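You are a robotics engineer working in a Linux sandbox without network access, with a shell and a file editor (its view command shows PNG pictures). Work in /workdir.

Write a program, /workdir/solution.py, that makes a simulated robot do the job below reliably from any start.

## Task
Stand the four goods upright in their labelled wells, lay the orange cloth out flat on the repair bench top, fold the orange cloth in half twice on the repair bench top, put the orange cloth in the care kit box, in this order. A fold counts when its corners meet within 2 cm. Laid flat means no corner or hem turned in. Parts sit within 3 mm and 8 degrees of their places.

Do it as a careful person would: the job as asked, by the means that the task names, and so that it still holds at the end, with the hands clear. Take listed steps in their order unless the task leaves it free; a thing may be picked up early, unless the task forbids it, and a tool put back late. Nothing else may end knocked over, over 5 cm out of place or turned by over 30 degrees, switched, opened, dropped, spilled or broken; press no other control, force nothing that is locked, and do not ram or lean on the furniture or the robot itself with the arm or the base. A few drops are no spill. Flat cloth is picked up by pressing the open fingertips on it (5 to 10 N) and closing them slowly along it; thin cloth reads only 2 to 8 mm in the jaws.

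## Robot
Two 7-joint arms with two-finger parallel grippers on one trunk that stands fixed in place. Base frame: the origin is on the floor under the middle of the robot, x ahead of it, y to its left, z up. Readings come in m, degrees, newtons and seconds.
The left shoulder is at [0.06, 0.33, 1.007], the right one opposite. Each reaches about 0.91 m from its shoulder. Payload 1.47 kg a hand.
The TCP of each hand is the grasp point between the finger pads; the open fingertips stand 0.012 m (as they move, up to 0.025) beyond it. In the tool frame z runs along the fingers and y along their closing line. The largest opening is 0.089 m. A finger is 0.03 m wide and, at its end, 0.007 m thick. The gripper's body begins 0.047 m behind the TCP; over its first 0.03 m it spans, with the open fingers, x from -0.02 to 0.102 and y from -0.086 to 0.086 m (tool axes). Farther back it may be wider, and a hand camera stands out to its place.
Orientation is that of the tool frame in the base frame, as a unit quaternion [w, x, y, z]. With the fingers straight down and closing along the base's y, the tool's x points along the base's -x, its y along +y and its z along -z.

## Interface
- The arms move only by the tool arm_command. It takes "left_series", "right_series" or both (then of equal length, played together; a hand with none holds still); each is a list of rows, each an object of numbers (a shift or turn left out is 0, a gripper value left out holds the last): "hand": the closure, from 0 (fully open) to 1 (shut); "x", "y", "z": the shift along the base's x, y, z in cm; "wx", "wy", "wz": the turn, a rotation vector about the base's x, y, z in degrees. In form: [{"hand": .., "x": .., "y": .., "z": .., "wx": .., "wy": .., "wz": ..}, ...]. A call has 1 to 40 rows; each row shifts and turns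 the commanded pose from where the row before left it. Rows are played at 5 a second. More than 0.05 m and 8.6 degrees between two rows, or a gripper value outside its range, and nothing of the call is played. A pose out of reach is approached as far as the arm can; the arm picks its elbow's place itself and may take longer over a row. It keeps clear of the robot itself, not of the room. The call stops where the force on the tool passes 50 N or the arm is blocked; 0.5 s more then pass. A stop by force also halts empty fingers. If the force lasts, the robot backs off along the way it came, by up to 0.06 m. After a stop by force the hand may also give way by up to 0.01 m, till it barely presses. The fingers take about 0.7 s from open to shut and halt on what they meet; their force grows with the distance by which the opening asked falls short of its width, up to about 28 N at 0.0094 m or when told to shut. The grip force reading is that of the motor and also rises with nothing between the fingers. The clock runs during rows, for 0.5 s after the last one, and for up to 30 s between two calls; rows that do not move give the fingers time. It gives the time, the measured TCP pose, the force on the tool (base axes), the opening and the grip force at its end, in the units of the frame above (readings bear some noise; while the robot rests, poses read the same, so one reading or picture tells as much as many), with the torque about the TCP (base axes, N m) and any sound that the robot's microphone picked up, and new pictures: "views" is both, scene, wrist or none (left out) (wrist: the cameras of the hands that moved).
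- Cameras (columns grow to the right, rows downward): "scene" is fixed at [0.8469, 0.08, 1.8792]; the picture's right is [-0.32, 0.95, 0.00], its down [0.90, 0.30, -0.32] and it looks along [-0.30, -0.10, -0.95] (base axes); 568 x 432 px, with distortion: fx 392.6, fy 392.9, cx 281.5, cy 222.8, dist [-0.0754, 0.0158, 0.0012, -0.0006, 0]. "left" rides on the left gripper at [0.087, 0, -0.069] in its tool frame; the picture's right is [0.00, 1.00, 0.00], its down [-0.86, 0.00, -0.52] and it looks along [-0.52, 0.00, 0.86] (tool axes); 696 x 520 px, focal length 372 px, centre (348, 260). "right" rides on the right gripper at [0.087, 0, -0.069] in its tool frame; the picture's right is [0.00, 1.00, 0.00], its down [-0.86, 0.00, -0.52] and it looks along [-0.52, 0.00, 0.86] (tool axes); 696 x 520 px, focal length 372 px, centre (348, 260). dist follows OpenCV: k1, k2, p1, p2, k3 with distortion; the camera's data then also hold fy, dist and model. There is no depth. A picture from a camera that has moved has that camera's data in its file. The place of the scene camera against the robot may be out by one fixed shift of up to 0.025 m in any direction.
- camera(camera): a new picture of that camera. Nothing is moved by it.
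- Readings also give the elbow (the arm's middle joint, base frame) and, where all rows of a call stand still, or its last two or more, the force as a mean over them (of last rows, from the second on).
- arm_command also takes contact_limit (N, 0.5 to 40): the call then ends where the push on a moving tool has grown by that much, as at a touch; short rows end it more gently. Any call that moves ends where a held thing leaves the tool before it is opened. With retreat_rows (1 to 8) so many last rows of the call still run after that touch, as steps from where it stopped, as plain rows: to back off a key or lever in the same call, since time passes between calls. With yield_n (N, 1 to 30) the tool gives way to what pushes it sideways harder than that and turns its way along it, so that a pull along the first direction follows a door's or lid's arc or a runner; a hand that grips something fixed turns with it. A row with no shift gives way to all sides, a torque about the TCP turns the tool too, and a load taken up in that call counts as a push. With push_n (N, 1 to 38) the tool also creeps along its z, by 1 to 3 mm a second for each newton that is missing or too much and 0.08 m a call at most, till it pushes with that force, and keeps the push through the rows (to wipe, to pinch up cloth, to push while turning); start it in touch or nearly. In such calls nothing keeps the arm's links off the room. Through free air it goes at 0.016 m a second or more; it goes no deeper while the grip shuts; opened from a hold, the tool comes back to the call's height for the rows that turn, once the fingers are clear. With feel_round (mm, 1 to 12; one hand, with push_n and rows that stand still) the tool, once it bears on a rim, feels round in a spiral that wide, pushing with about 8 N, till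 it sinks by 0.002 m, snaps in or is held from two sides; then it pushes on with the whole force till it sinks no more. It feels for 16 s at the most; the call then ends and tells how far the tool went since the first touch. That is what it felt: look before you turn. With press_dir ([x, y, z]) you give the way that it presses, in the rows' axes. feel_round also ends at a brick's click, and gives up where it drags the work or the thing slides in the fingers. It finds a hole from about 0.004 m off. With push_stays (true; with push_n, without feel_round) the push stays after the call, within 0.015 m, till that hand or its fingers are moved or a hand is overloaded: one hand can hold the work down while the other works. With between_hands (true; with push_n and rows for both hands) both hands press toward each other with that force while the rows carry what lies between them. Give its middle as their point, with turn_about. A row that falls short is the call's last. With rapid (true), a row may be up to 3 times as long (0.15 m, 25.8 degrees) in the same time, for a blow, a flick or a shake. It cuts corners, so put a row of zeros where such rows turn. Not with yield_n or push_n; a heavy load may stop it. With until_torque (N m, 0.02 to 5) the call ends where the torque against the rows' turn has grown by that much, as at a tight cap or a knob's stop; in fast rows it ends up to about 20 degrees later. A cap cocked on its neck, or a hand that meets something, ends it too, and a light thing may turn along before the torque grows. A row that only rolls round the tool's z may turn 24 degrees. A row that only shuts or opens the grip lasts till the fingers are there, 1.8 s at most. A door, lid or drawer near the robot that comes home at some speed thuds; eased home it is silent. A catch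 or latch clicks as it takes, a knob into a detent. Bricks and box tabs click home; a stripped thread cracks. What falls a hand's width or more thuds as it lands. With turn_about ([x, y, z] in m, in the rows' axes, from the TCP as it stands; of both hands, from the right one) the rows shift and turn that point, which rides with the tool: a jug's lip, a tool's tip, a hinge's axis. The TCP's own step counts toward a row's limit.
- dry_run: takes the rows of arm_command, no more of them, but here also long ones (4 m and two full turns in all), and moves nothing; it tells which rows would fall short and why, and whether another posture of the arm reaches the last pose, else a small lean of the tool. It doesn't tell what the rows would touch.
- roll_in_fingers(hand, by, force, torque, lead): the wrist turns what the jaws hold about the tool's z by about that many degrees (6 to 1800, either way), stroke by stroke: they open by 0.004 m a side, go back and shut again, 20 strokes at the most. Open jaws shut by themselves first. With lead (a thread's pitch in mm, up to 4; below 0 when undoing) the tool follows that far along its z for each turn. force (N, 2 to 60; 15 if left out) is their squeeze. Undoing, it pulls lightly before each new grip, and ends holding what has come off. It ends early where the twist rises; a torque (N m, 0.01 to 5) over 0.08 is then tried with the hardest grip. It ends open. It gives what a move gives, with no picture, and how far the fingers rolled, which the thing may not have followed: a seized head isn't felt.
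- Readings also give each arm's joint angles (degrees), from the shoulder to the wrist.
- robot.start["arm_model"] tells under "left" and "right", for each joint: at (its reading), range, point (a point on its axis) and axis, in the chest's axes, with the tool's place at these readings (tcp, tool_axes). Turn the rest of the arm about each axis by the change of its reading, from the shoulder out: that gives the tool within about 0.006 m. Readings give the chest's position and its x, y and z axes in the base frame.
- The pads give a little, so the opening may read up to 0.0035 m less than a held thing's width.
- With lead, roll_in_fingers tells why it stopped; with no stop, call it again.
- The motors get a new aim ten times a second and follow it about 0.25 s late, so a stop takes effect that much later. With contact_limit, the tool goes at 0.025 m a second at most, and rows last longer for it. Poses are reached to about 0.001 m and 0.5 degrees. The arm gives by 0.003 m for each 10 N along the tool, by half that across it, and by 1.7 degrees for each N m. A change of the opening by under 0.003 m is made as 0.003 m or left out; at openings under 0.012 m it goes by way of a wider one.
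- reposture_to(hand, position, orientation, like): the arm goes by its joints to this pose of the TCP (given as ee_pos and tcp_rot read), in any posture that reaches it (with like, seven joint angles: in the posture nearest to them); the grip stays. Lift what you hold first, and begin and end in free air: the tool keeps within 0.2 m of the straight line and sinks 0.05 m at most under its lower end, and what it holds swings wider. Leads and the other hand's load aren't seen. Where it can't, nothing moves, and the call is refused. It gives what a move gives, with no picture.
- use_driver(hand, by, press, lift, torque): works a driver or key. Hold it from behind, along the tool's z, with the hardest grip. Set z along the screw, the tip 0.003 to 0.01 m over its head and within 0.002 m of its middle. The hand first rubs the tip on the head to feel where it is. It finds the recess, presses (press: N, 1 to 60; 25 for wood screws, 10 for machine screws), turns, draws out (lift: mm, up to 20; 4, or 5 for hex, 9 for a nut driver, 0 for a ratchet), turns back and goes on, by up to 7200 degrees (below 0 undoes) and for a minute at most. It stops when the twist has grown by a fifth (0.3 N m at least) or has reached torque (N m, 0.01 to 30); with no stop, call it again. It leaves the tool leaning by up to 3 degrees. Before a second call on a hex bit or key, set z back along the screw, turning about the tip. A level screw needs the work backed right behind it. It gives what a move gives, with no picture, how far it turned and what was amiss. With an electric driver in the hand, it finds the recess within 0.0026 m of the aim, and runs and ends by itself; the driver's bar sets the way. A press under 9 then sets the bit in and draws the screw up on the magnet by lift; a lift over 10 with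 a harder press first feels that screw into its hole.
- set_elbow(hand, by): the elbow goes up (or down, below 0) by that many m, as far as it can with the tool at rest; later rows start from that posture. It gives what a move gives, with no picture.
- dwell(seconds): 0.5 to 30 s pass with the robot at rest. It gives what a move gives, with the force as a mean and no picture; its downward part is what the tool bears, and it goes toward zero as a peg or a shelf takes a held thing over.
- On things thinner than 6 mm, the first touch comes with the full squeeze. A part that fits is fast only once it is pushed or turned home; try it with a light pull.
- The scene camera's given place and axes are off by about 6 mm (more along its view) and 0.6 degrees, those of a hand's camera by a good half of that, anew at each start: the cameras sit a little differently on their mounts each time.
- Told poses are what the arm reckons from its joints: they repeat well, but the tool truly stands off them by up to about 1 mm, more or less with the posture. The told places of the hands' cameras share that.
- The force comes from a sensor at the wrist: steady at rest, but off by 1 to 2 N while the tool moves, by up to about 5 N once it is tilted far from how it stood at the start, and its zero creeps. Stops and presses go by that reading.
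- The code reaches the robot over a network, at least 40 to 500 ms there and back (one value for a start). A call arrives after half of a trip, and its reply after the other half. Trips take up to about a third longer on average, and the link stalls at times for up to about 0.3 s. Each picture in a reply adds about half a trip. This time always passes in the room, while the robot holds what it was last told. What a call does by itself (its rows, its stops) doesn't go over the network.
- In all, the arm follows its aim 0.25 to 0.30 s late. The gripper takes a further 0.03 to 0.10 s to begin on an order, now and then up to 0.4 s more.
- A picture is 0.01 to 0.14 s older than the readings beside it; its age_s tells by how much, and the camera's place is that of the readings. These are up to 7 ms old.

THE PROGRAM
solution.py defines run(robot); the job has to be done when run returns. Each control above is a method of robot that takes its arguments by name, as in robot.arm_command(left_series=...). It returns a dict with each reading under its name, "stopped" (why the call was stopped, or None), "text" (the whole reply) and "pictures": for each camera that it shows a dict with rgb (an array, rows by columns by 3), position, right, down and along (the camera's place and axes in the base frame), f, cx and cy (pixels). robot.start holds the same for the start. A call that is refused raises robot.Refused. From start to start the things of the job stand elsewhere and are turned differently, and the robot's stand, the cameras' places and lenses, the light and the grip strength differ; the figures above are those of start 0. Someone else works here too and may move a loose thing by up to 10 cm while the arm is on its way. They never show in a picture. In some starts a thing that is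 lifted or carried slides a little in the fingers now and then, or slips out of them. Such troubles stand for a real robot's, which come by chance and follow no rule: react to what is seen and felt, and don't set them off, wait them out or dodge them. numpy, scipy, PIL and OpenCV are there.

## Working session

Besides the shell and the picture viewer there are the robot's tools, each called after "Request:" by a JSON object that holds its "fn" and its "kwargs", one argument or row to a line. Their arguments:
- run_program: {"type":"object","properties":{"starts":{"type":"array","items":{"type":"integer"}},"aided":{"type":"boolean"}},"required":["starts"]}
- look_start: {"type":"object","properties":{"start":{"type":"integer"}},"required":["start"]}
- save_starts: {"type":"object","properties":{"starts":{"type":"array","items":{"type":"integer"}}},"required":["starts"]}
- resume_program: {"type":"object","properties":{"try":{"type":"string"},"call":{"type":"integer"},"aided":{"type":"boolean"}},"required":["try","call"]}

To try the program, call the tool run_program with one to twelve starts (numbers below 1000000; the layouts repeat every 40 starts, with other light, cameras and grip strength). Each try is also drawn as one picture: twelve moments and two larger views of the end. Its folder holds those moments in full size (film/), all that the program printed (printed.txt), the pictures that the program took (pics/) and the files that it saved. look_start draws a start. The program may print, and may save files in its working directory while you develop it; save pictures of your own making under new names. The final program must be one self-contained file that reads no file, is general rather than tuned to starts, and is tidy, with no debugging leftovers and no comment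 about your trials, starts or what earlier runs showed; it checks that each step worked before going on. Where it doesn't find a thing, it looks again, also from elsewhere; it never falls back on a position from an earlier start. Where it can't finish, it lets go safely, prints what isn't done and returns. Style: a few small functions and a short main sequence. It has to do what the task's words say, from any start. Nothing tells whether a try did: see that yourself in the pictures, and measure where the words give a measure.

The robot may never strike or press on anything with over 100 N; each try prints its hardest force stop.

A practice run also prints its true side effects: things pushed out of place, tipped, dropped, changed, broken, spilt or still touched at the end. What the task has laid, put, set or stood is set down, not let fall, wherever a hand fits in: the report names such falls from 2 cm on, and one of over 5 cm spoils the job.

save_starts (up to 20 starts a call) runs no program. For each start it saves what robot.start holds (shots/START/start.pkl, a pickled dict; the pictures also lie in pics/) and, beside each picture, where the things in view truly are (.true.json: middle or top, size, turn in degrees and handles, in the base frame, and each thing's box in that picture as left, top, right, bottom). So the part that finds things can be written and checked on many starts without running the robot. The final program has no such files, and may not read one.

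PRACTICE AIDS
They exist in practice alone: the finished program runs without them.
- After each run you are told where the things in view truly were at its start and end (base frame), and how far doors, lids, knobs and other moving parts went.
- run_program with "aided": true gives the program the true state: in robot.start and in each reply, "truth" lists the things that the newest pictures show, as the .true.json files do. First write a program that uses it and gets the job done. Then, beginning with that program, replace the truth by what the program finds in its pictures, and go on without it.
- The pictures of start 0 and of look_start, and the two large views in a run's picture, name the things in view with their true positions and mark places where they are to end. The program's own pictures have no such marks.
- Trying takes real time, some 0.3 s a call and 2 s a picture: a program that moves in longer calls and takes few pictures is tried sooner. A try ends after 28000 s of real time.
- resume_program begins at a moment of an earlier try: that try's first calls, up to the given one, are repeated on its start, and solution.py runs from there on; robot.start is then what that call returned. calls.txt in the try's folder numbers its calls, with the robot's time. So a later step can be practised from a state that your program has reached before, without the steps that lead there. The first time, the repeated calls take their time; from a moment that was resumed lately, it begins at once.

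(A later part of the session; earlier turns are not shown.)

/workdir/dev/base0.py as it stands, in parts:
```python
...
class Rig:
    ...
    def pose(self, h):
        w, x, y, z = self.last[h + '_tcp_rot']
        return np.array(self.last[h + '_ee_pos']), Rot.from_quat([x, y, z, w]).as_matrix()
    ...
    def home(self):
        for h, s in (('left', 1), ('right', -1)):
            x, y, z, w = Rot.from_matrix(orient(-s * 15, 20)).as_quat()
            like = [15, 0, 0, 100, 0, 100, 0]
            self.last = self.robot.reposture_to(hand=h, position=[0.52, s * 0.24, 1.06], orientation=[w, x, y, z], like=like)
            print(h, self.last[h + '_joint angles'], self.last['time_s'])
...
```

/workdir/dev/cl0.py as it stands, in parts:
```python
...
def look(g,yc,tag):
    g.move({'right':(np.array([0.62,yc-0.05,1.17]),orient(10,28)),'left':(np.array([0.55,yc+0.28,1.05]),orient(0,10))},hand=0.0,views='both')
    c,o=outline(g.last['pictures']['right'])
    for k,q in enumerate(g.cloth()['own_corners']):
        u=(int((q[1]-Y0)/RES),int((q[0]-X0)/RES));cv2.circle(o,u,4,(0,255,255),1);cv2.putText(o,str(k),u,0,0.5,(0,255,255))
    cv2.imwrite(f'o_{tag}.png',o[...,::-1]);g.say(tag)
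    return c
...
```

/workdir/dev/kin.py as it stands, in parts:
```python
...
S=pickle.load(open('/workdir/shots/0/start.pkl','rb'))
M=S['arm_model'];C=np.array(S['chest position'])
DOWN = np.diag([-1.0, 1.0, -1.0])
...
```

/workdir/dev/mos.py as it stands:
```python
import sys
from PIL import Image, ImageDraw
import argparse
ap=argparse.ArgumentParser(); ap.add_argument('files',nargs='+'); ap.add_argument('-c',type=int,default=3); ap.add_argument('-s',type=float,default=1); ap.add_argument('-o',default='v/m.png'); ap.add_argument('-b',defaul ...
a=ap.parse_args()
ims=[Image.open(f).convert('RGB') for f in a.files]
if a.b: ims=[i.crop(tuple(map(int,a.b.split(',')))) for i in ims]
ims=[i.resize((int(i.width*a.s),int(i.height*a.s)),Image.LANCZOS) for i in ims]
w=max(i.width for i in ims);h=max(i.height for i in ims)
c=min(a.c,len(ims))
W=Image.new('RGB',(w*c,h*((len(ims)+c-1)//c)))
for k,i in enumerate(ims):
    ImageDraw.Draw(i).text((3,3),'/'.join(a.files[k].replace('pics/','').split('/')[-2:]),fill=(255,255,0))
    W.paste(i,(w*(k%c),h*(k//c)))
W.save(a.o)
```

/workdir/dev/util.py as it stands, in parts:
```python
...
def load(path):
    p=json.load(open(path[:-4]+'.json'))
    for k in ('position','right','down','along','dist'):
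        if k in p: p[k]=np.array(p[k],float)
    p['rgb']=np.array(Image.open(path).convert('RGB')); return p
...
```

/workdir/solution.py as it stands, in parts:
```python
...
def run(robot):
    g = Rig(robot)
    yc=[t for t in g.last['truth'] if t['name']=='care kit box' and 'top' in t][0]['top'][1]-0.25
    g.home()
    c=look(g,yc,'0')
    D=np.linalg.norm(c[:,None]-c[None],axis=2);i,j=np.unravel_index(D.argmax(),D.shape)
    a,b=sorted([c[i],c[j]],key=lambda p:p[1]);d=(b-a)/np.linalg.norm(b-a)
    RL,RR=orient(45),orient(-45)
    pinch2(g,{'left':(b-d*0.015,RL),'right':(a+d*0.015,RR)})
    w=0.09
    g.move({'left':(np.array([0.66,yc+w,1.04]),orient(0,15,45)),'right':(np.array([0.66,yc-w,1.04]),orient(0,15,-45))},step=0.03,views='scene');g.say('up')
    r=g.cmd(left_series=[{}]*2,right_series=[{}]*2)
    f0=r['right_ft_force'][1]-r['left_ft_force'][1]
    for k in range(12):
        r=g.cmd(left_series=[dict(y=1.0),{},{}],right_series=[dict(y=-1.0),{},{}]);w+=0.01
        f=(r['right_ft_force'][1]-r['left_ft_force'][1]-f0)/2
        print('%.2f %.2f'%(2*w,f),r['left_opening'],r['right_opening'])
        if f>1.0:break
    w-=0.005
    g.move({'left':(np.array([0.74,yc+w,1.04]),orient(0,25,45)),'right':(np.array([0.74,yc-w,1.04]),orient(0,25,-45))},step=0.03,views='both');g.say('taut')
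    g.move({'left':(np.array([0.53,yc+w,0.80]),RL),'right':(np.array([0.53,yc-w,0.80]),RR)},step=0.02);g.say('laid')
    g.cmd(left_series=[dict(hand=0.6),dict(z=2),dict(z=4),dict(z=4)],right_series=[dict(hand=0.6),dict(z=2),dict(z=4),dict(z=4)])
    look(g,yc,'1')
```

```bash
cd /workdir; ls runs; cat runs/*_start10/printed.txt runs/*_start22/printed.txt | cut -c1-200; python3 dev/mos.py runs/00[6-9]*/o_0.png runs/00[6-9]*/o_1.png -c 4 -b 100,0,600,480
```

```text
002_start1
004_start0
005_start0
006_start10
006_start22
006_start27
006_start30
left [-29.2, -21.3, 34.6, 125.3, 18.7, 53.6, -18.1] 3.3
right [-29.1, -21.1, 34.4, 125.1, 18.9, 53.9, -18.1] 7.1
0 t 10.0 real 16 L [0.5505, 0.3089, 1.0501] 0.0887 [0.1, 0.3, 0.1] R [0.6202, -0.0212, 1.1696] 0.0887 [0.0, -0.2, 0.1] 
     [[0.577, -0.013, 0.761], [0.651, -0.088, 0.761], [0.57, -0.046, 0.769], [0.63, 0.166, 0.762]] 0.27 0.809
pinch left t 18.6 real 40 L [0.6326, 0.1476, 0.7859] 0.0015 [-0.7, 0.0, 7.1] R [0.6493, -0.0785, 0.7918] 0.0401 [0.0, -0.1, 0.1] 
     [[0.578, -0.011, 0.761], [0.645, -0.096, 0.761], [0.575, -0.045, 0.77], [0.636, 0.158, 0.76]] 0.27 0.806
pinch right t 22.1 real 58 L [0.6325, 0.1477, 0.7859] 0.0015 [-0.5, 0.0, 6.8] R [0.6507, -0.0775, 0.7853] 0.0015 [0.9, 1.2, 6.8] 
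     [[0.579, -0.008, 0.761], [0.651, -0.091, 0.76], [0.576, -0.049, 0.773], [0.636, 0.158, 0.76]] 0.26 0.803
up t 24.6 real 77 L [0.6581, 0.1206, 1.0341] 0.0015 [0.0, -0.4, 0.0] R [0.6579, -0.0621, 1.0342] 0.0015 [0.3, 0.0, 0.1] 
     [[0.674, 0.01, 0.761], [0.672, -0.07, 1.0], [0.615, -0.039, 0.888], [0.65, 0.127, 0.999]] 0.18 1.017
0.20 0.00 0.0015 0.0015
0.22 0.00 0.0015 0.0015
0.24 0.05 0.0015 0.0015
0.26 0.10 0.0015 0.0015
0.28 0.00 0.0015 0.0015
0.30 0.05 0.0015 0.0015
0.32 0.05 0.0015 0.0015
0.34 0.05 0.0015 0.0015
0.36 0.00 0.0015 0.0015
0.38 0.20 0.0015 0.0015
0.40 0.75 0.0015 0.0015
0.42 2.30 0.0015 0.0015
taut t 42.3 real 169 L [0.7404, 0.2359, 1.0399] 0.0015 [0.0, -0.9, -0.4] R [0.7404, -0.1757, 1.0394] 0.0015 [0.0, 1.1, 0.0] 
     [[0.715, 0.028, 0.826], [0.76, -0.184, 1.008], [0.699, 0.014, 0.884], [0.74, 0.24, 0.998]] 0.21 1.025
laid t 46.5 real 192 L [0.5309, 0.2338, 0.8004] 0.0015 [0.3, -1.0, 0.1] R [0.5305, -0.1751, 0.8] 0.0015 [-0.1, 1.3, 0.4] 
     [[0.683, 0.018, 0.761], [0.534, -0.183, 0.762], [0.599, 0.015, 0.761], [0.524, 0.236, 0.765]] 0.47 0.802
1 t 51.7 real 208 L [0.55, 0.3087, 1.0497] 0.0883 [-0.1, 0.2, -0.4] R [0.6202, -0.0205, 1.1702] 0.0887 [-0.1, -0.1, 0.5] 
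     [[0.686, 0.03, 0.761], [0.514, -0.136, 0.761], [0.601, 0.027, 0.761], [0.51, 0.239, 0.765]] 0.54 0.794
left [-28.1, -20.8, 33.8, 125.2, 17.9, 53.5, -17.2] 3.5
right [-28.9, -21.1, 34.3, 125.2, 18.7, 53.6, -17.7] 6.6
0 t 9.4 real 15 L [0.55, 0.3084, 1.0504] 0.0888 [-0.2, 0.0, -0.1] R [0.62, -0.0201, 1.1695] 0.0888 [0.1, -0.2, -0.3] 
     [[0.637, 0.01, 0.761], [0.686, -0.077, 0.761], [0.628, -0.026, 0.77], [0.72, 0.133, 0.761]] 0.21 0.816
pinch left t 16.9 real 40 L [0.7029, 0.133, 0.7882] 0.008 [-1.9, 0.4, 8.6] R [0.6788, -0.0604, 0.793] 0.0396 [-0.3, 0.1, 0.0] 
     [[0.638, 0.018, 0.761], [0.687, -0.077, 0.761], [0.63, -0.018, 0.762], [0.716, 0.139, 0.76]] 0.23 0.804
pinch right t 20.5 real 79 L [0.7028, 0.133, 0.7882] 0.008 [-1.7, 0.4, 8.4] R [0.681, -0.059, 0.7878] 0.0036 [0.0, 0.1, 7.1] 
     [[0.635, 0.014, 0.761], [0.689, -0.079, 0.761], [0.624, -0.015, 0.761], [0.716, 0.139, 0.76]] 0.22 0.805
up t 23.0 real 105 L [0.6577, 0.1215, 1.0338] 0.002 [-0.1, -0.2, -0.1] R [0.6584, -0.0612, 1.0337] 0.0036 [0.0, -0.1, -0.3] 
     [[0.657, -0.051, 0.91], [0.659, -0.087, 0.968], [0.599, -0.012, 0.948], [0.672, 0.155, 0.943]] 0.2 1.026
0.20 0.10 0.002 0.0036
0.22 0.35 0.002 0.0036
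0.24 0.75 0.002 0.0036
0.26 3.35 0.002 0.0032
taut t 30.1 real 154 L [0.7397, 0.1563, 1.0404] 0.002 [-0.2, -1.3, -0.6] R [0.7413, -0.0967, 1.0405] 0.0032 [0.4, 1.0, -0.5] 
     [[0.729, -0.085, 0.908], [0.757, -0.123, 0.978], [0.697, 0.035, 0.918], [0.77, 0.185, 0.95]] 0.21 1.047
laid t 34.2 real 181 L [0.532, 0.1546, 0.8014] 0.002 [0.2, -0.7, 0.2] R [0.5306, -0.0954, 0.8006] 0.0032 [0.3, 0.9, 0.2] 
     [[0.572, -0.101, 0.761], [0.531, -0.136, 0.761], [0.544, 0.032, 0.761], [0.579, 0.166, 0.761]] 0.28 0.801
1 t 38.9 real 198 L [0.5497, 0.3098, 1.0491] 0.0888 [-0.4, -0.3, -0.4] R [0.6194, -0.0201, 1.17] 0.0888 [0.2, 0.0, -0.2] 
     [[0.571, -0.101, 0.761], [0.542, -0.135, 0.761], [0.543, 0.032, 0.761], [0.577, 0.17, 0.761]] 0.28 0.795
```

View /workdir/v/m.png

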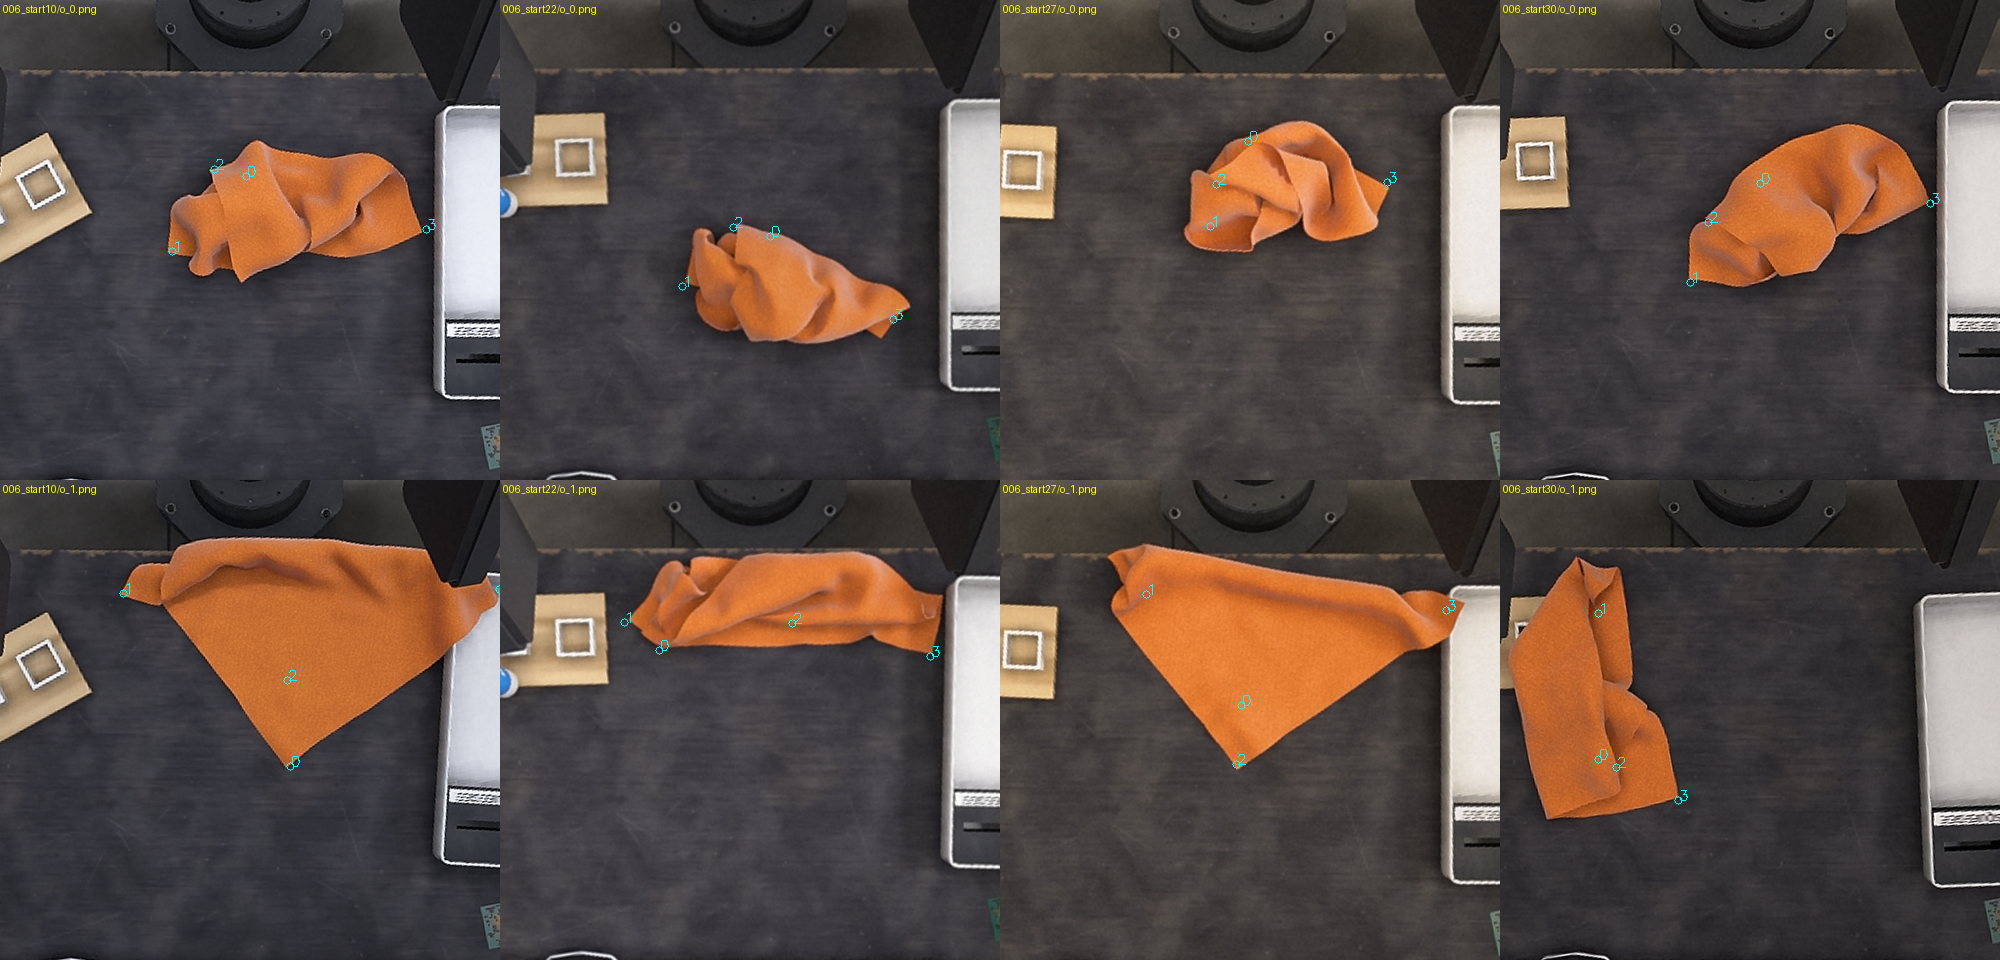

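```bash
cd /workdir && cat > dev/gap.py <<'E'
import json,numpy as np
out=[]
for s in range(40):
    T=[]
    for c in ('scene','left','right'): T+=json.load(open(f'shots/{s}/pics/000_{c}.true.json'))['things']
    D={t['name']:t for t in T if 'top' not in t or 'box' in t['name']}
    b=D['red dust brush'];a=np.radians(b['yaw']+180)
    end=b['centre'][1]+0.143*np.sin(a)+0.045*abs(np.cos(a))
    box=D['care kit box'];by=box.get('top',box.get('centre'))[1]-0.103
    g=max(D['screen spray']['centre'][1],D['green tube of cotton buds']['centre'][1])
    out.append('%d: gap %.3f end %.2f goods %+.2f'%(s,by-end,end,g-end))
for i in range(0,40,4):print(' | '.join(out[i:i+4]))
E
python3 dev/gap.py
```

```text
0: gap 0.286 end -0.11 goods -0.06 | 1: gap 0.368 end -0.19 goods +0.14 | 2: gap 0.352 end -0.28 goods +0.02 | 3: gap 0.360 end -0.18 goods +0.05
4: gap 0.355 end -0.08 goods +0.04 | 5: gap 0.318 end -0.04 goods -0.09 | 6: gap 0.287 end -0.11 goods -0.03 | 7: gap 0.346 end -0.17 goods -0.09
8: gap 0.296 end -0.12 goods -0.13 | 9: gap 0.344 end -0.17 goods -0.10 | 10: gap 0.339 end -0.16 goods -0.15 | 11: gap 0.358 end -0.18 goods -0.00
12: gap 0.299 end -0.02 goods +0.00 | 13: gap 0.376 end -0.20 goods +0.04 | 14: gap 0.367 end -0.19 goods +0.04 | 15: gap 0.367 end -0.24 goods -0.02
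16: gap 0.379 end -0.20 goods +0.07 | 17: gap 0.338 end -0.16 goods -0.00 | 18: gap 0.367 end -0.19 goods +0.07 | 19: gap 0.248 end -0.07 goods -0.26
20: gap 0.297 end -0.22 goods -0.18 | 21: gap 0.307 end -0.13 goods -0.04 | 22: gap 0.333 end -0.16 goods -0.10 | 23: gap 0.367 end -0.29 goods +0.07
24: gap 0.366 end -0.24 goods -0.06 | 25: gap 0.295 end -0.12 goods -0.12 | 26: gap 0.372 end -0.19 goods +0.06 | 27: gap 0.377 end -0.20 goods -0.10
28: gap 0.265 end 0.01 goods -0.04 | 29: gap 0.381 end -0.15 goods +0.08 | 30: gap 0.368 end -0.19 goods -0.08 | 31: gap 0.316 end -0.14 goods -0.06
32: gap 0.349 end -0.12 goods -0.08 | 33: gap 0.312 end -0.09 goods -0.16 | 34: gap 0.275 end 0.00 goods -0.07 | 35: gap 0.356 end -0.18 goods -0.03
36: gap 0.325 end -0.20 goods -0.13 | 37: gap 0.313 end -0.14 goods -0.14 | 38: gap 0.367 end -0.19 goods +0.05 | 39: gap 0.367 end -0.14 goods +0.05
```

```bash
cd /workdir && mkdir -p src && cat > src/core.py <<'E'
import cv2
import numpy as np
from scipy.optimize import least_squares
from scipy.spatial.transform import Rotation as Rot

HANDS = ('left', 'right')
OTHER = {'left': 'right', 'right': 'left'}
SIGN = {'left': 1, 'right': -1}
UP = np.array([0.0, 0.0, 1.0])
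FINGERS_DOWN = np.diag([1.0, -1.0, -1.0])
OPEN = 0.089        # largest opening of the jaws
TIP = 0.025         # from the TCP to the ends of the nearly shut fingers
BENCH_Z = 0.76


class Trouble(Exception):
    """A step did not go as planned."""


# ---------------------------------------------------------------- geometry

def unit(v):
    return np.asarray(v, float) / max(np.linalg.norm(v), 1e-9)


def wrap(degrees, period=360):
    return (degrees + period / 2) % period - period / 2


def bearing(v):
    return float(np.degrees(np.arctan2(v[1], v[0])))


def heading(degrees):
    return np.array([np.cos(np.radians(degrees)), np.sin(np.radians(degrees))])


def above(xy, height):
    return np.array([xy[0], xy[1], BENCH_Z + height])


def turn(rotvec):
    return Rot.from_rotvec(rotvec, degrees=True).as_matrix()


def attitude(yaw, lean=(0.0, 0.0)):
    """Tool axes: camera on the side `yaw`, fingers swung from straight down toward the level vector `lean`."""
    return turn([lean[1], -lean[0], 0]) @ turn(UP * yaw) @ FINGERS_DOWN


def yaw_and_lean(axes):
    lean = unit(axes[:2, 2]) * np.degrees(np.arccos(np.clip(-axes[2, 2], -1, 1)))
    return bearing(turn([-lean[1], lean[0], 0]) @ axes[:, 0]), lean


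# ---------------------------------------------------------------- pictures

def project(pic, points):
    d = np.asarray(points, float) - pic['position']
    depth = np.maximum(d @ pic['along'], 1e-3)
    x, y = d @ pic['right'] / depth, d @ pic['down'] / depth
    if 'dist' in pic:
        k1, k2, p1, p2, k3 = pic['dist']
        r = x * x + y * y
        s = 1 + r * (k1 + r * (k2 + r * k3))
        x, y = x * s + 2 * p1 * x * y + p2 * (r + 2 * x * x), y * s + p1 * (r + 2 * y * y) + 2 * p2 * x * y
    return np.stack([pic['cx'] + pic['f'] * x, pic['cy'] + pic.get('fy', pic['f']) * y], -1)


class Plan:
    """A picture redrawn as a map of a level plane; rows run along x, columns along y."""

    def __init__(self, pic, low, high, height=0.0, step=0.001):
        self.low, self.step = np.array(low, float), step
        x, y = np.meshgrid(np.arange(low[0], high[0], step), np.arange(low[1], high[1], step), indexing='ij')
        self.uv = project(pic, np.stack([x, y, np.full_like(x, BENCH_Z + height)], -1)).astype(np.float32)
        self.rgb = self.redraw(pic['rgb'])

    def redraw(self, image):
        return cv2.remap(image, self.uv[..., 0], self.uv[..., 1], cv2.INTER_LINEAR)

    def place(self, pixels):
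        return self.low + np.asarray(pixels, float)[..., ::-1] * self.step


COLOURS = {  # hue range, least saturation, least value
    'orange': (8, 31, 0.48, 0.2), 'red': (-14, 9, 0.5, 0.15), 'yellow': (43, 62, 0.6, 0.2),
    'green': (115, 168, 0.42, 0.13), 'blue': (196, 228, 0.5, 0.18), 'wood': (27, 48, 0.2, 0.38)}


def colour_mask(rgb, name):
    low, high, saturation, value = COLOURS[name]
    hsv = cv2.cvtColor(cv2.GaussianBlur(rgb.astype(np.float32) / 255, (0, 0), 0.7), cv2.COLOR_RGB2HSV)
    return (((hsv[..., 0] - low) % 360 < high - low) & (hsv[..., 1] > saturation) & (hsv[..., 2] > value)).astype(np.uint8)


def disc(size):
    return cv2.getStructuringElement(cv2.MORPH_ELLIPSE, (size, size))


def outlines(mask):
    found = cv2.findContours(mask, cv2.RETR_EXTERNAL, cv2.CHAIN_APPROX_NONE)[0]
    return [c[:, 0] for c in sorted(found, key=cv2.contourArea, reverse=True)]


def area(polygon):
    return cv2.contourArea(np.asarray(polygon, np.float32))


# ---------------------------------------------------------------- arms

class Rig:
    """The robot with its newest readings, moved by absolute poses."""

    def __init__(self, robot):
        self.robot, self.last = robot, robot.start
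        chest = np.array(robot.start['chest position'])
        self.shoulder = {h: chest + robot.start['arm_model'][h]['point'][0] for h in HANDS}

    def pose(self, hand):
        w, x, y, z = self.last[hand + '_tcp_rot']
        return np.array(self.last[hand + '_ee_pos']), Rot.from_quat([x, y, z, w]).as_matrix()

    def tip(self, hand):
        position, axes = self.pose(hand)
        return position + TIP * axes[:, 2]

    def yaw(self, hand):
        return self.unwound(hand, *self.pose(hand))[3]

    def opening(self, hand):
        return self.last[hand + '_opening']

    def force(self, hand):
        return np.array(self.last[hand + '_ft_force'])

    def azimuth(self, hand, point):
        return bearing(np.asarray(point)[:2] - self.shoulder[hand][:2])

    def stretch(self, hand, position, axes):
        """How far the arm is extended in this pose; 1 is straight."""
        wrist = position - 0.247 * axes[:, 2] - self.shoulder[hand]
        along = wrist @ axes[:, 2]
        return np.hypot(along, np.linalg.norm(wrist - along * axes[:, 2]) - 0.076) / 0.649

    def reaching(self, hand, tip, yaw, lean=(0.0, 0.0), limit=0.975):
        """The pose with the fingertips at `tip`, leaning outward no more than the arm's reach demands."""
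        outward = heading(self.azimuth(hand, tip))
        for extra in range(62):
            axes = attitude(yaw, np.asarray(lean) + extra * outward)
            position = tip - TIP * axes[:, 2]
            if self.stretch(hand, position, axes) < limit:
                break
        return position, axes

    def unwound(self, hand, position, axes):
        """A pose as x, y, z, yaw, lean; between two of these the last joint never crosses its stop."""
        yaw, lean = yaw_and_lean(axes)
        ahead = self.azimuth(hand, position - 0.247 * axes[:, 2])
        return np.r_[position, ahead + wrap(yaw - ahead), lean]

    def command(self, series, **options):
        self.last = self.robot.arm_command(**{h + '_series': rows for h, rows in series.items()}, **options)
        trace(self, series, options)  #D
        return self.last['stopped']

    def rows(self, paths, step):
        """Rows that take each hand through its poses, all hands in step, easing in and out."""
        knots = {h: np.array([self.unwound(h, *p) for p in [self.pose(h), *poses]]) for h, poses in paths.items()}
        legs = np.array([np.diff(k, axis=0) for k in knots.values()])
        cost = np.maximum(np.linalg.norm(legs[..., :3], axis=2) / step,
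                          np.linalg.norm(legs[..., 3:], axis=2) / 7.0).max(0) + 1e-6
        marks = np.r_[0, np.cumsum(cost)]
        pace = np.r_[0.3, 0.7, np.ones(int(np.ceil(marks[-1] - 2))), 0.7, 0.3] if marks[-1] > 1 else np.ones(2)
        times = np.r_[0, np.cumsum(pace)] / pace.sum() * marks[-1]
        series = {}
        for hand, k in knots.items():
            way = np.stack([np.interp(times, marks, column) for column in k.T], 1)
            axes = Rot.from_matrix([attitude(w[3], w[4:]) for w in way])
            steps = np.c_[100 * np.diff(way[:, :3], axis=0), (axes[1:] * axes[:-1].inv()).as_rotvec(degrees=True)]
            series[hand] = steps
        parts = np.ceil(np.max([np.linalg.norm(s[:, 3:], axis=1) for s in series.values()], 0) / 8.5 + 1e-9).astype(int)
        return {h: [dict(zip(('x', 'y', 'z', 'wx', 'wy', 'wz'), map(float, row)))
                    for row in np.repeat(s / parts[:, None], parts, 0)] for h, s in series.items()}

    def move(self, paths, step=0.045, opening=None, **options):
        """Takes each hand in `paths` through its list of poses; tells whether a touch that was asked for ended it."""
        series = self.rows(paths, step)
        if opening is not None:
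            for rows in series.values():
                rows[0]['hand'] = closure(opening)
        for first in range(0, max(map(len, series.values())), 40):
            stopped = self.command({h: rows[first:first + 40] for h, rows in series.items()}, **options)
            if stopped and 'as was asked' in stopped:
                return True
            if stopped:
                raise Trouble(stopped)
        return False

    def grip(self, hands, opening, rows=3):
        self.command({h: [{'hand': closure(opening)}] + [{}] * (rows - 1) for h in hands})

    def picture(self, camera):
        return self.robot.camera(camera=camera)['pictures'][camera]


def closure(opening):
    return float(np.clip(1 - opening / OPEN, 0, 1))


def rest_pose(rig, hand):
    return rig.shoulder[hand] + [0.47, -0.03 * SIGN[hand], 0.05], attitude(0, (15, 0))


def take_posture(rig):
    """Turns the hand cameras to the far side, where the wrists are in the middle of their range."""
    for hand in HANDS:
        position, axes = rest_pose(rig, hand)
        x, y, z, w = Rot.from_matrix(axes).as_quat()
        rig.last = rig.robot.reposture_to(hand=hand, position=position.tolist(), orientation=[w, x, y, z],
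                                          like=[0, -17, 0, 125, 0, 55, 0])
E
cat > dev/dbg.py <<'E'
import time as _time, json as _json
_T0=_time.time(); _N=[0]; _RIG=[None]
def _fmt(a):
    if isinstance(a,(np.ndarray,list,tuple)):
        try: return str(np.round(np.array(a,float),4).tolist())
        except Exception: return str(a)
    if isinstance(a,(float,np.floating)): return '%.4f'%a
    return str(a)
def log(*a):
    t=_RIG[0].last.get('time_s',0) if _RIG[0] else 0
    with open('log.txt','a') as f: f.write('[c%d t%.0f r%.0f] '%(_N[0],t,_time.time()-_T0)+' '.join(_fmt(x) for x in a)+'\n')
def truth(rig,name):
    for t in rig.last.get('truth') or []:
        if name in t['name']: return t
    return {}
def trace(rig,series,options):
    r=rig.last; _RIG[0]=rig
    with open('trace.txt','a') as f:
        f.write('c%d t%.1f n%d %s '%(_N[0],r['time_s'],max(map(len,series.values())),options)+' '.join('%s %s o%s F%s q%s'%(h[0],r[h+'_ee_pos'],r[h+'_opening'],r[h+'_ft_force'],[int(v) for v in r[h+'_joint angles']]) for h in series)+' '+str(truth(rig,'cloth').get('own_corners',''))+'\n')
    if r['stopped']: log('STOP',r['stopped'][:100])
    for k in r:
        if 'reach' in k or 'sound' in k or 'short' in k or 'heard' in k: log('NOTE',k,r[k])
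class Counted:
    def __init__(s,r):
        s._r=r; s.start=dict(r.start); s.Refused=r.Refused
        if 'arm_model' not in s.start:
            import pickle; s.start['arm_model']=pickle.load(open('/workdir/shots/0/start.pkl','rb'))['arm_model']
    def __getattr__(s,k):
        f=getattr(s._r,k)
        def g(**kw):
            _N[0]+=1
            return f(**kw)
        return g
def snap(tag,plan,marks=(),lines=(),rig=None):
    o=np.ascontiguousarray(plan.rgb.copy())
    px=lambda q:tuple(int(round(v)) for v in ((np.array(q[:2])-plan.low)/plan.step)[::-1])
    for l in lines: cv2.polylines(o,[np.array([px(q) for q in l])],False,(255,255,255),1)
    for q in marks: cv2.drawMarker(o,px(q),(0,255,0),cv2.MARKER_CROSS,10,1)
    if rig is not None:
        c=truth(rig,'cloth')
        for k,q in enumerate(c.get('own_corners',[])):
            cv2.circle(o,px(q),3,(0,255,255),1);cv2.putText(o,str(k),px(q),0,0.5,(0,255,255))
        if c: log(tag,'true',c['own_corners'],'open',c['lies_open'],'top',c['top_z'])
    cv2.imwrite('o_%03d_%s.png'%(_N[0],tag),o[...,::-1])
E
cat > build.py <<'E'
import sys,re
args=sys.argv[1:]
final='--final' in args
files=[a for a in args if not a.startswith('--')]
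parts=[open(f).read().strip('\n') for f in files]
if final:
    s='\n\n\n'.join(parts)+'\n'
    s=''.join(l for l in s.splitlines(True) if not l.rstrip().endswith('#D'))
else:
    s='\n\n\n'.join(parts[:1]+[open('dev/dbg.py').read()]+parts[1:])+'\n'
open('solution.py','w').write(s)
compile(s,'solution.py','exec')
E
cat > src/cloth.py <<'E'
# ---------------------------------------------------------------- seeing the cloth

SIDE = 0.30         # side of the square cloth
INSET = 0.022       # from a corner of the cloth to where it is pinched


def cloth_outline(rig, hand, spot, height=0.36, yaw=0.0, tag=''):
    """Looks straight down on `spot` and returns the cloth's outline on the bench, anticlockwise, a point a mm."""
    axes = attitude(yaw, 28 * heading(yaw))
    rig.move({hand: [rig.reaching(hand, above(spot - 0.02 * heading(yaw), height), yaw, 28 * heading(yaw))]}, opening=OPEN)
    plan = Plan(rig.picture(hand), (0.38, spot[1] - 0.35), (0.95, spot[1] + 0.35), 0.002)
    rig.plan = plan  #D
    mask = cv2.morphologyEx(colour_mask(plan.rgb, 'orange'), cv2.MORPH_CLOSE, disc(5))
    found = outlines(cv2.morphologyEx(mask, cv2.MORPH_OPEN, disc(3)))
    if not found or area(found[0]) < 3000:
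        raise Trouble('the cloth is not in view')
    return resampled(plan.place(found[0]))


def resampled(outline):
    if cv2.contourArea(outline.astype(np.float32), True) < 0:
        outline = outline[::-1]
    outline = np.mean([np.roll(outline, k, 0) for k in (-1, 0, 1)], 0)
    closed = np.r_[outline, outline[:1]]
    length = np.r_[0, np.cumsum(np.linalg.norm(np.diff(closed, axis=0), axis=1))]
    return np.stack([np.interp(np.arange(0, length[-1], 0.001), length, c) for c in closed.T], 1)


def straight_run(outline, start, way):
    """The end of the straight stretch of the outline that begins at index `start`."""
    points = outline[(start + way * np.arange(min(340, len(outline) // 2))) % len(outline)] - outline[start]
    for n in range(12, len(points), 2):
        along = unit(points[n])
        if np.abs(points[:n] @ [-along[1], along[0]]).max() > 0.003 + 0.00003 * n:
            break
    return outline[start] + points[n - 4]


class Corner:
    """A sharp point of the outline, with the straight edges that leave it anticlockwise and clockwise."""

    def __init__(self, outline, index):
        self.point = outline[index]
        self.ends = [straight_run(outline, index, way) for way in (1, -1)]
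        self.lengths = [np.linalg.norm(end - self.point) for end in self.ends]
        self.edges = [unit(outline[(index + way * int(np.clip(1000 * n, 15, 50))) % len(outline)]
                           - outline[(index + way * 4) % len(outline)]) for way, n in zip((1, -1), self.lengths)]
        self.angle = (bearing(self.edges[1]) - bearing(self.edges[0])) % 360
        self.inward = heading(bearing(self.edges[0]) + self.angle / 2)
        self.score = (min(min(self.lengths), 0.1) + 0.3 * min(max(self.lengths), 0.1)) * np.exp(-((self.angle - 88) / 25) ** 2)


def corners_of(outline):
    ahead, behind = np.roll(outline, -10, 0) - outline, outline - np.roll(outline, 10, 0)
    bend = wrap(np.degrees(np.arctan2(ahead[:, 1], ahead[:, 0]) - np.arctan2(behind[:, 1], behind[:, 0])))
    peak = np.max([np.roll(bend, k) for k in range(-12, 13)], 0)
    return [Corner(outline, i) for i in np.flatnonzero((bend >= peak) & (bend > min(30, bend.max() - 1)))]


# ---------------------------------------------------------------- handling the cloth

def pinch(rig, spots, width=0.03):
    """Each hand presses its fingertips on the cloth at its (place, yaw) and shuts them slowly."""
    poses = {h: rig.reaching(h, above(xy, 0.008), yaw, limit=0.985) for h, (xy, yaw) in spots.items()}
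    poses = {h: (p + UP * 0.015 * abs(a[2, 0]), a) for h, (p, a) in poses.items()}
    rig.move({h: [rig.reaching(h, above(xy, 0.08), yaw)] for h, (xy, yaw) in spots.items()}, opening=width)
    rig.move({h: [pose] for h, pose in poses.items()}, step=0.03)
    for hand in spots:
        rig.command({hand: [{}] * 2 + [{'hand': closure(w)} for w in np.linspace(width, 0, 5)[1:]]}, push_n=6)
        log('pinch', hand, spots[hand][0], spots[hand][1], yaw_and_lean(poses[hand][1])[1], rig.tip(hand), rig.opening(hand), rig.force(hand))  #D


def let_go(rig, hands):
    rig.grip(hands, 0.03)
    rig.move({h: [rig.reaching(h, rig.tip(h) + 0.1 * UP, rig.yaw(h))] for h in hands})
E
cat > dev/t1.py <<'E'
def trail(rig, hand, yc, off):
    s = SIGN[hand]; o = OTHER[hand]
    yaw = wrap(-90 * s + off)
    x=0.62
    top = rig.reaching(hand, above((x, yc - s * 0.13), 0.45), yaw)
    rig.move({hand: [rig.reaching(hand, rig.tip(hand) + 0.15 * UP, rig.yaw(hand)), top], o: [rest_pose(rig, o)] * 2}, step=0.04)
    rig.command({hand:[{}]*2})
    log('hang', rig.tip(hand), truth(rig,'cloth').get('own_corners'))
    rig.move({hand: [rig.reaching(hand, above((x, yc + s * 0.2), 0.2), yaw)]}, step=0.03)
    c = cloth_outline(rig, o, np.array([x, yc - s * 0.1]), 0.27)
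    cs = corners_of(c)
    far = np.linalg.norm(c[c[:,1]*s < yc*s+0.1] - rig.tip(hand)[:2], axis=1).max()
    best = max([k for k in cs if k.point[1]*s < yc*s+0.1], key=lambda k: k.score + np.linalg.norm(k.point - rig.tip(hand)[:2]))
    snap('trail', rig.plan, [k.point for k in cs], [[best.ends[0], best.point, best.ends[1]]], rig)
    log('corner', best.point, best.angle, best.lengths, best.score)
    return best

def run(robot):
    rig = Rig(Counted(robot))
    yc = truth(rig, 'care kit')['top'][1] - 0.103 - 0.18
    take_posture(rig)
    c = cloth_outline(rig, 'right', np.array([0.64, yc]))
    cs = corners_of(c)
    best = max([k for k in cs if k.point[1] < yc + 0.16], key=lambda k: k.score)
    snap('first', rig.plan, [k.point for k in cs], [[best.ends[0], best.point, best.ends[1]]], rig)
    log('corner', best.point, best.angle, best.lengths, best.score)
    pinch(rig, {'right': (best.point + INSET * best.inward, 0)})
    a = trail(rig, 'right', yc, -90)
    yaw = wrap(bearing(a.inward) + 90 + 30, 360)
    yaw = float(np.clip(yaw, -60, 100))
    offA = yaw - bearing(a.inward)
    pinch(rig, {'left': (a.point + INSET * a.inward, yaw)})
    rig.move({'right': [rig.reaching('right', above((0.62, yc - 0.14), 0.04), rig.yaw('right'))]})
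    let_go(rig, ['right'])
    c = trail(rig, 'left', yc, offA)
    # looking from A to C the left hem is the anticlockwise one
    k = 0 if c.lengths[0] > min(0.08, c.lengths[1]) else 1
    d = min(c.lengths[k], 0.16) - 0.01
    e = unit(c.ends[k] - c.point)
    P = c.point + e * d + 0.012 * heading(bearing(e) + (90, -90)[k])
    pinch(rig, {'right': (P, -30)})
    yl, yr = -90 + offA, -30
    def both(x, h, w, yl, yr): return {'left': [rig.reaching('left', above((x, yc + w), h), yl)], 'right': [rig.reaching('right', above((x, yc - w), h), yr)]}
    rig.move(both(0.53, 0.30, 0.13, yl, yr), step=0.03)
    rig.command({'left': [{}] * 2, 'right': [{}] * 2})
    log('hang2', rig.force('left'), rig.force('right'), truth(rig,'cloth').get('own_corners'))
    rig.move(both(0.74, 0.09, 0.13, yl, yr), step=0.025)
    rig.move({'right': [rig.reaching('right', above((0.77, yc - 0.13), 0.02), yr)]})
    let_go(rig, ['right'])
    c = cloth_outline(rig, 'right', np.array([0.58, yc - 0.06]), 0.3)
    cs = corners_of(c)
    best = max(cs, key=lambda k: k.score - k.point[0])
    snap('two', rig.plan, [k.point for k in cs], [[best.ends[0], best.point, best.ends[1]]], rig)
    log('corner', best.point, best.angle, best.lengths, best.score)
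    yaw = -60
    offD = yaw - bearing(best.inward)
    pinch(rig, {'right': (best.point + INSET * best.inward, yaw)})
    yl, yr = -45 + offA, 45 + offD
    rig.move(both(0.7, 0.31, 0.12, yl, yr), step=0.03)
    rig.move(both(0.82, 0.31, 0.133, yl, yr), step=0.02)
    rig.command({'left': [{}] * 2, 'right': [{}] * 2}, views='both')
    log('hang3', rig.force('left'), rig.force('right'), truth(rig,'cloth').get('own_corners'))
    a, b, c = both(0.6, 0.08, 0.133, yl, yr), both(0.54, 0.03, 0.133, yl, yr), both(0.52, 0.006, 0.133, yl, yr)
    rig.move({h: a[h] + b[h] + c[h] for h in HANDS}, step=0.025)
    let_go(rig, HANDS)
    rig.move({'left': [rest_pose(rig, 'left')]})
    c = cloth_outline(rig, 'right', np.array([0.64, yc]))
    snap('flat', rig.plan, [k.point for k in corners_of(c)], [], rig)
E
python3 build.py src/core.py src/cloth.py dev/t1.py
```

```text
(no output)
```

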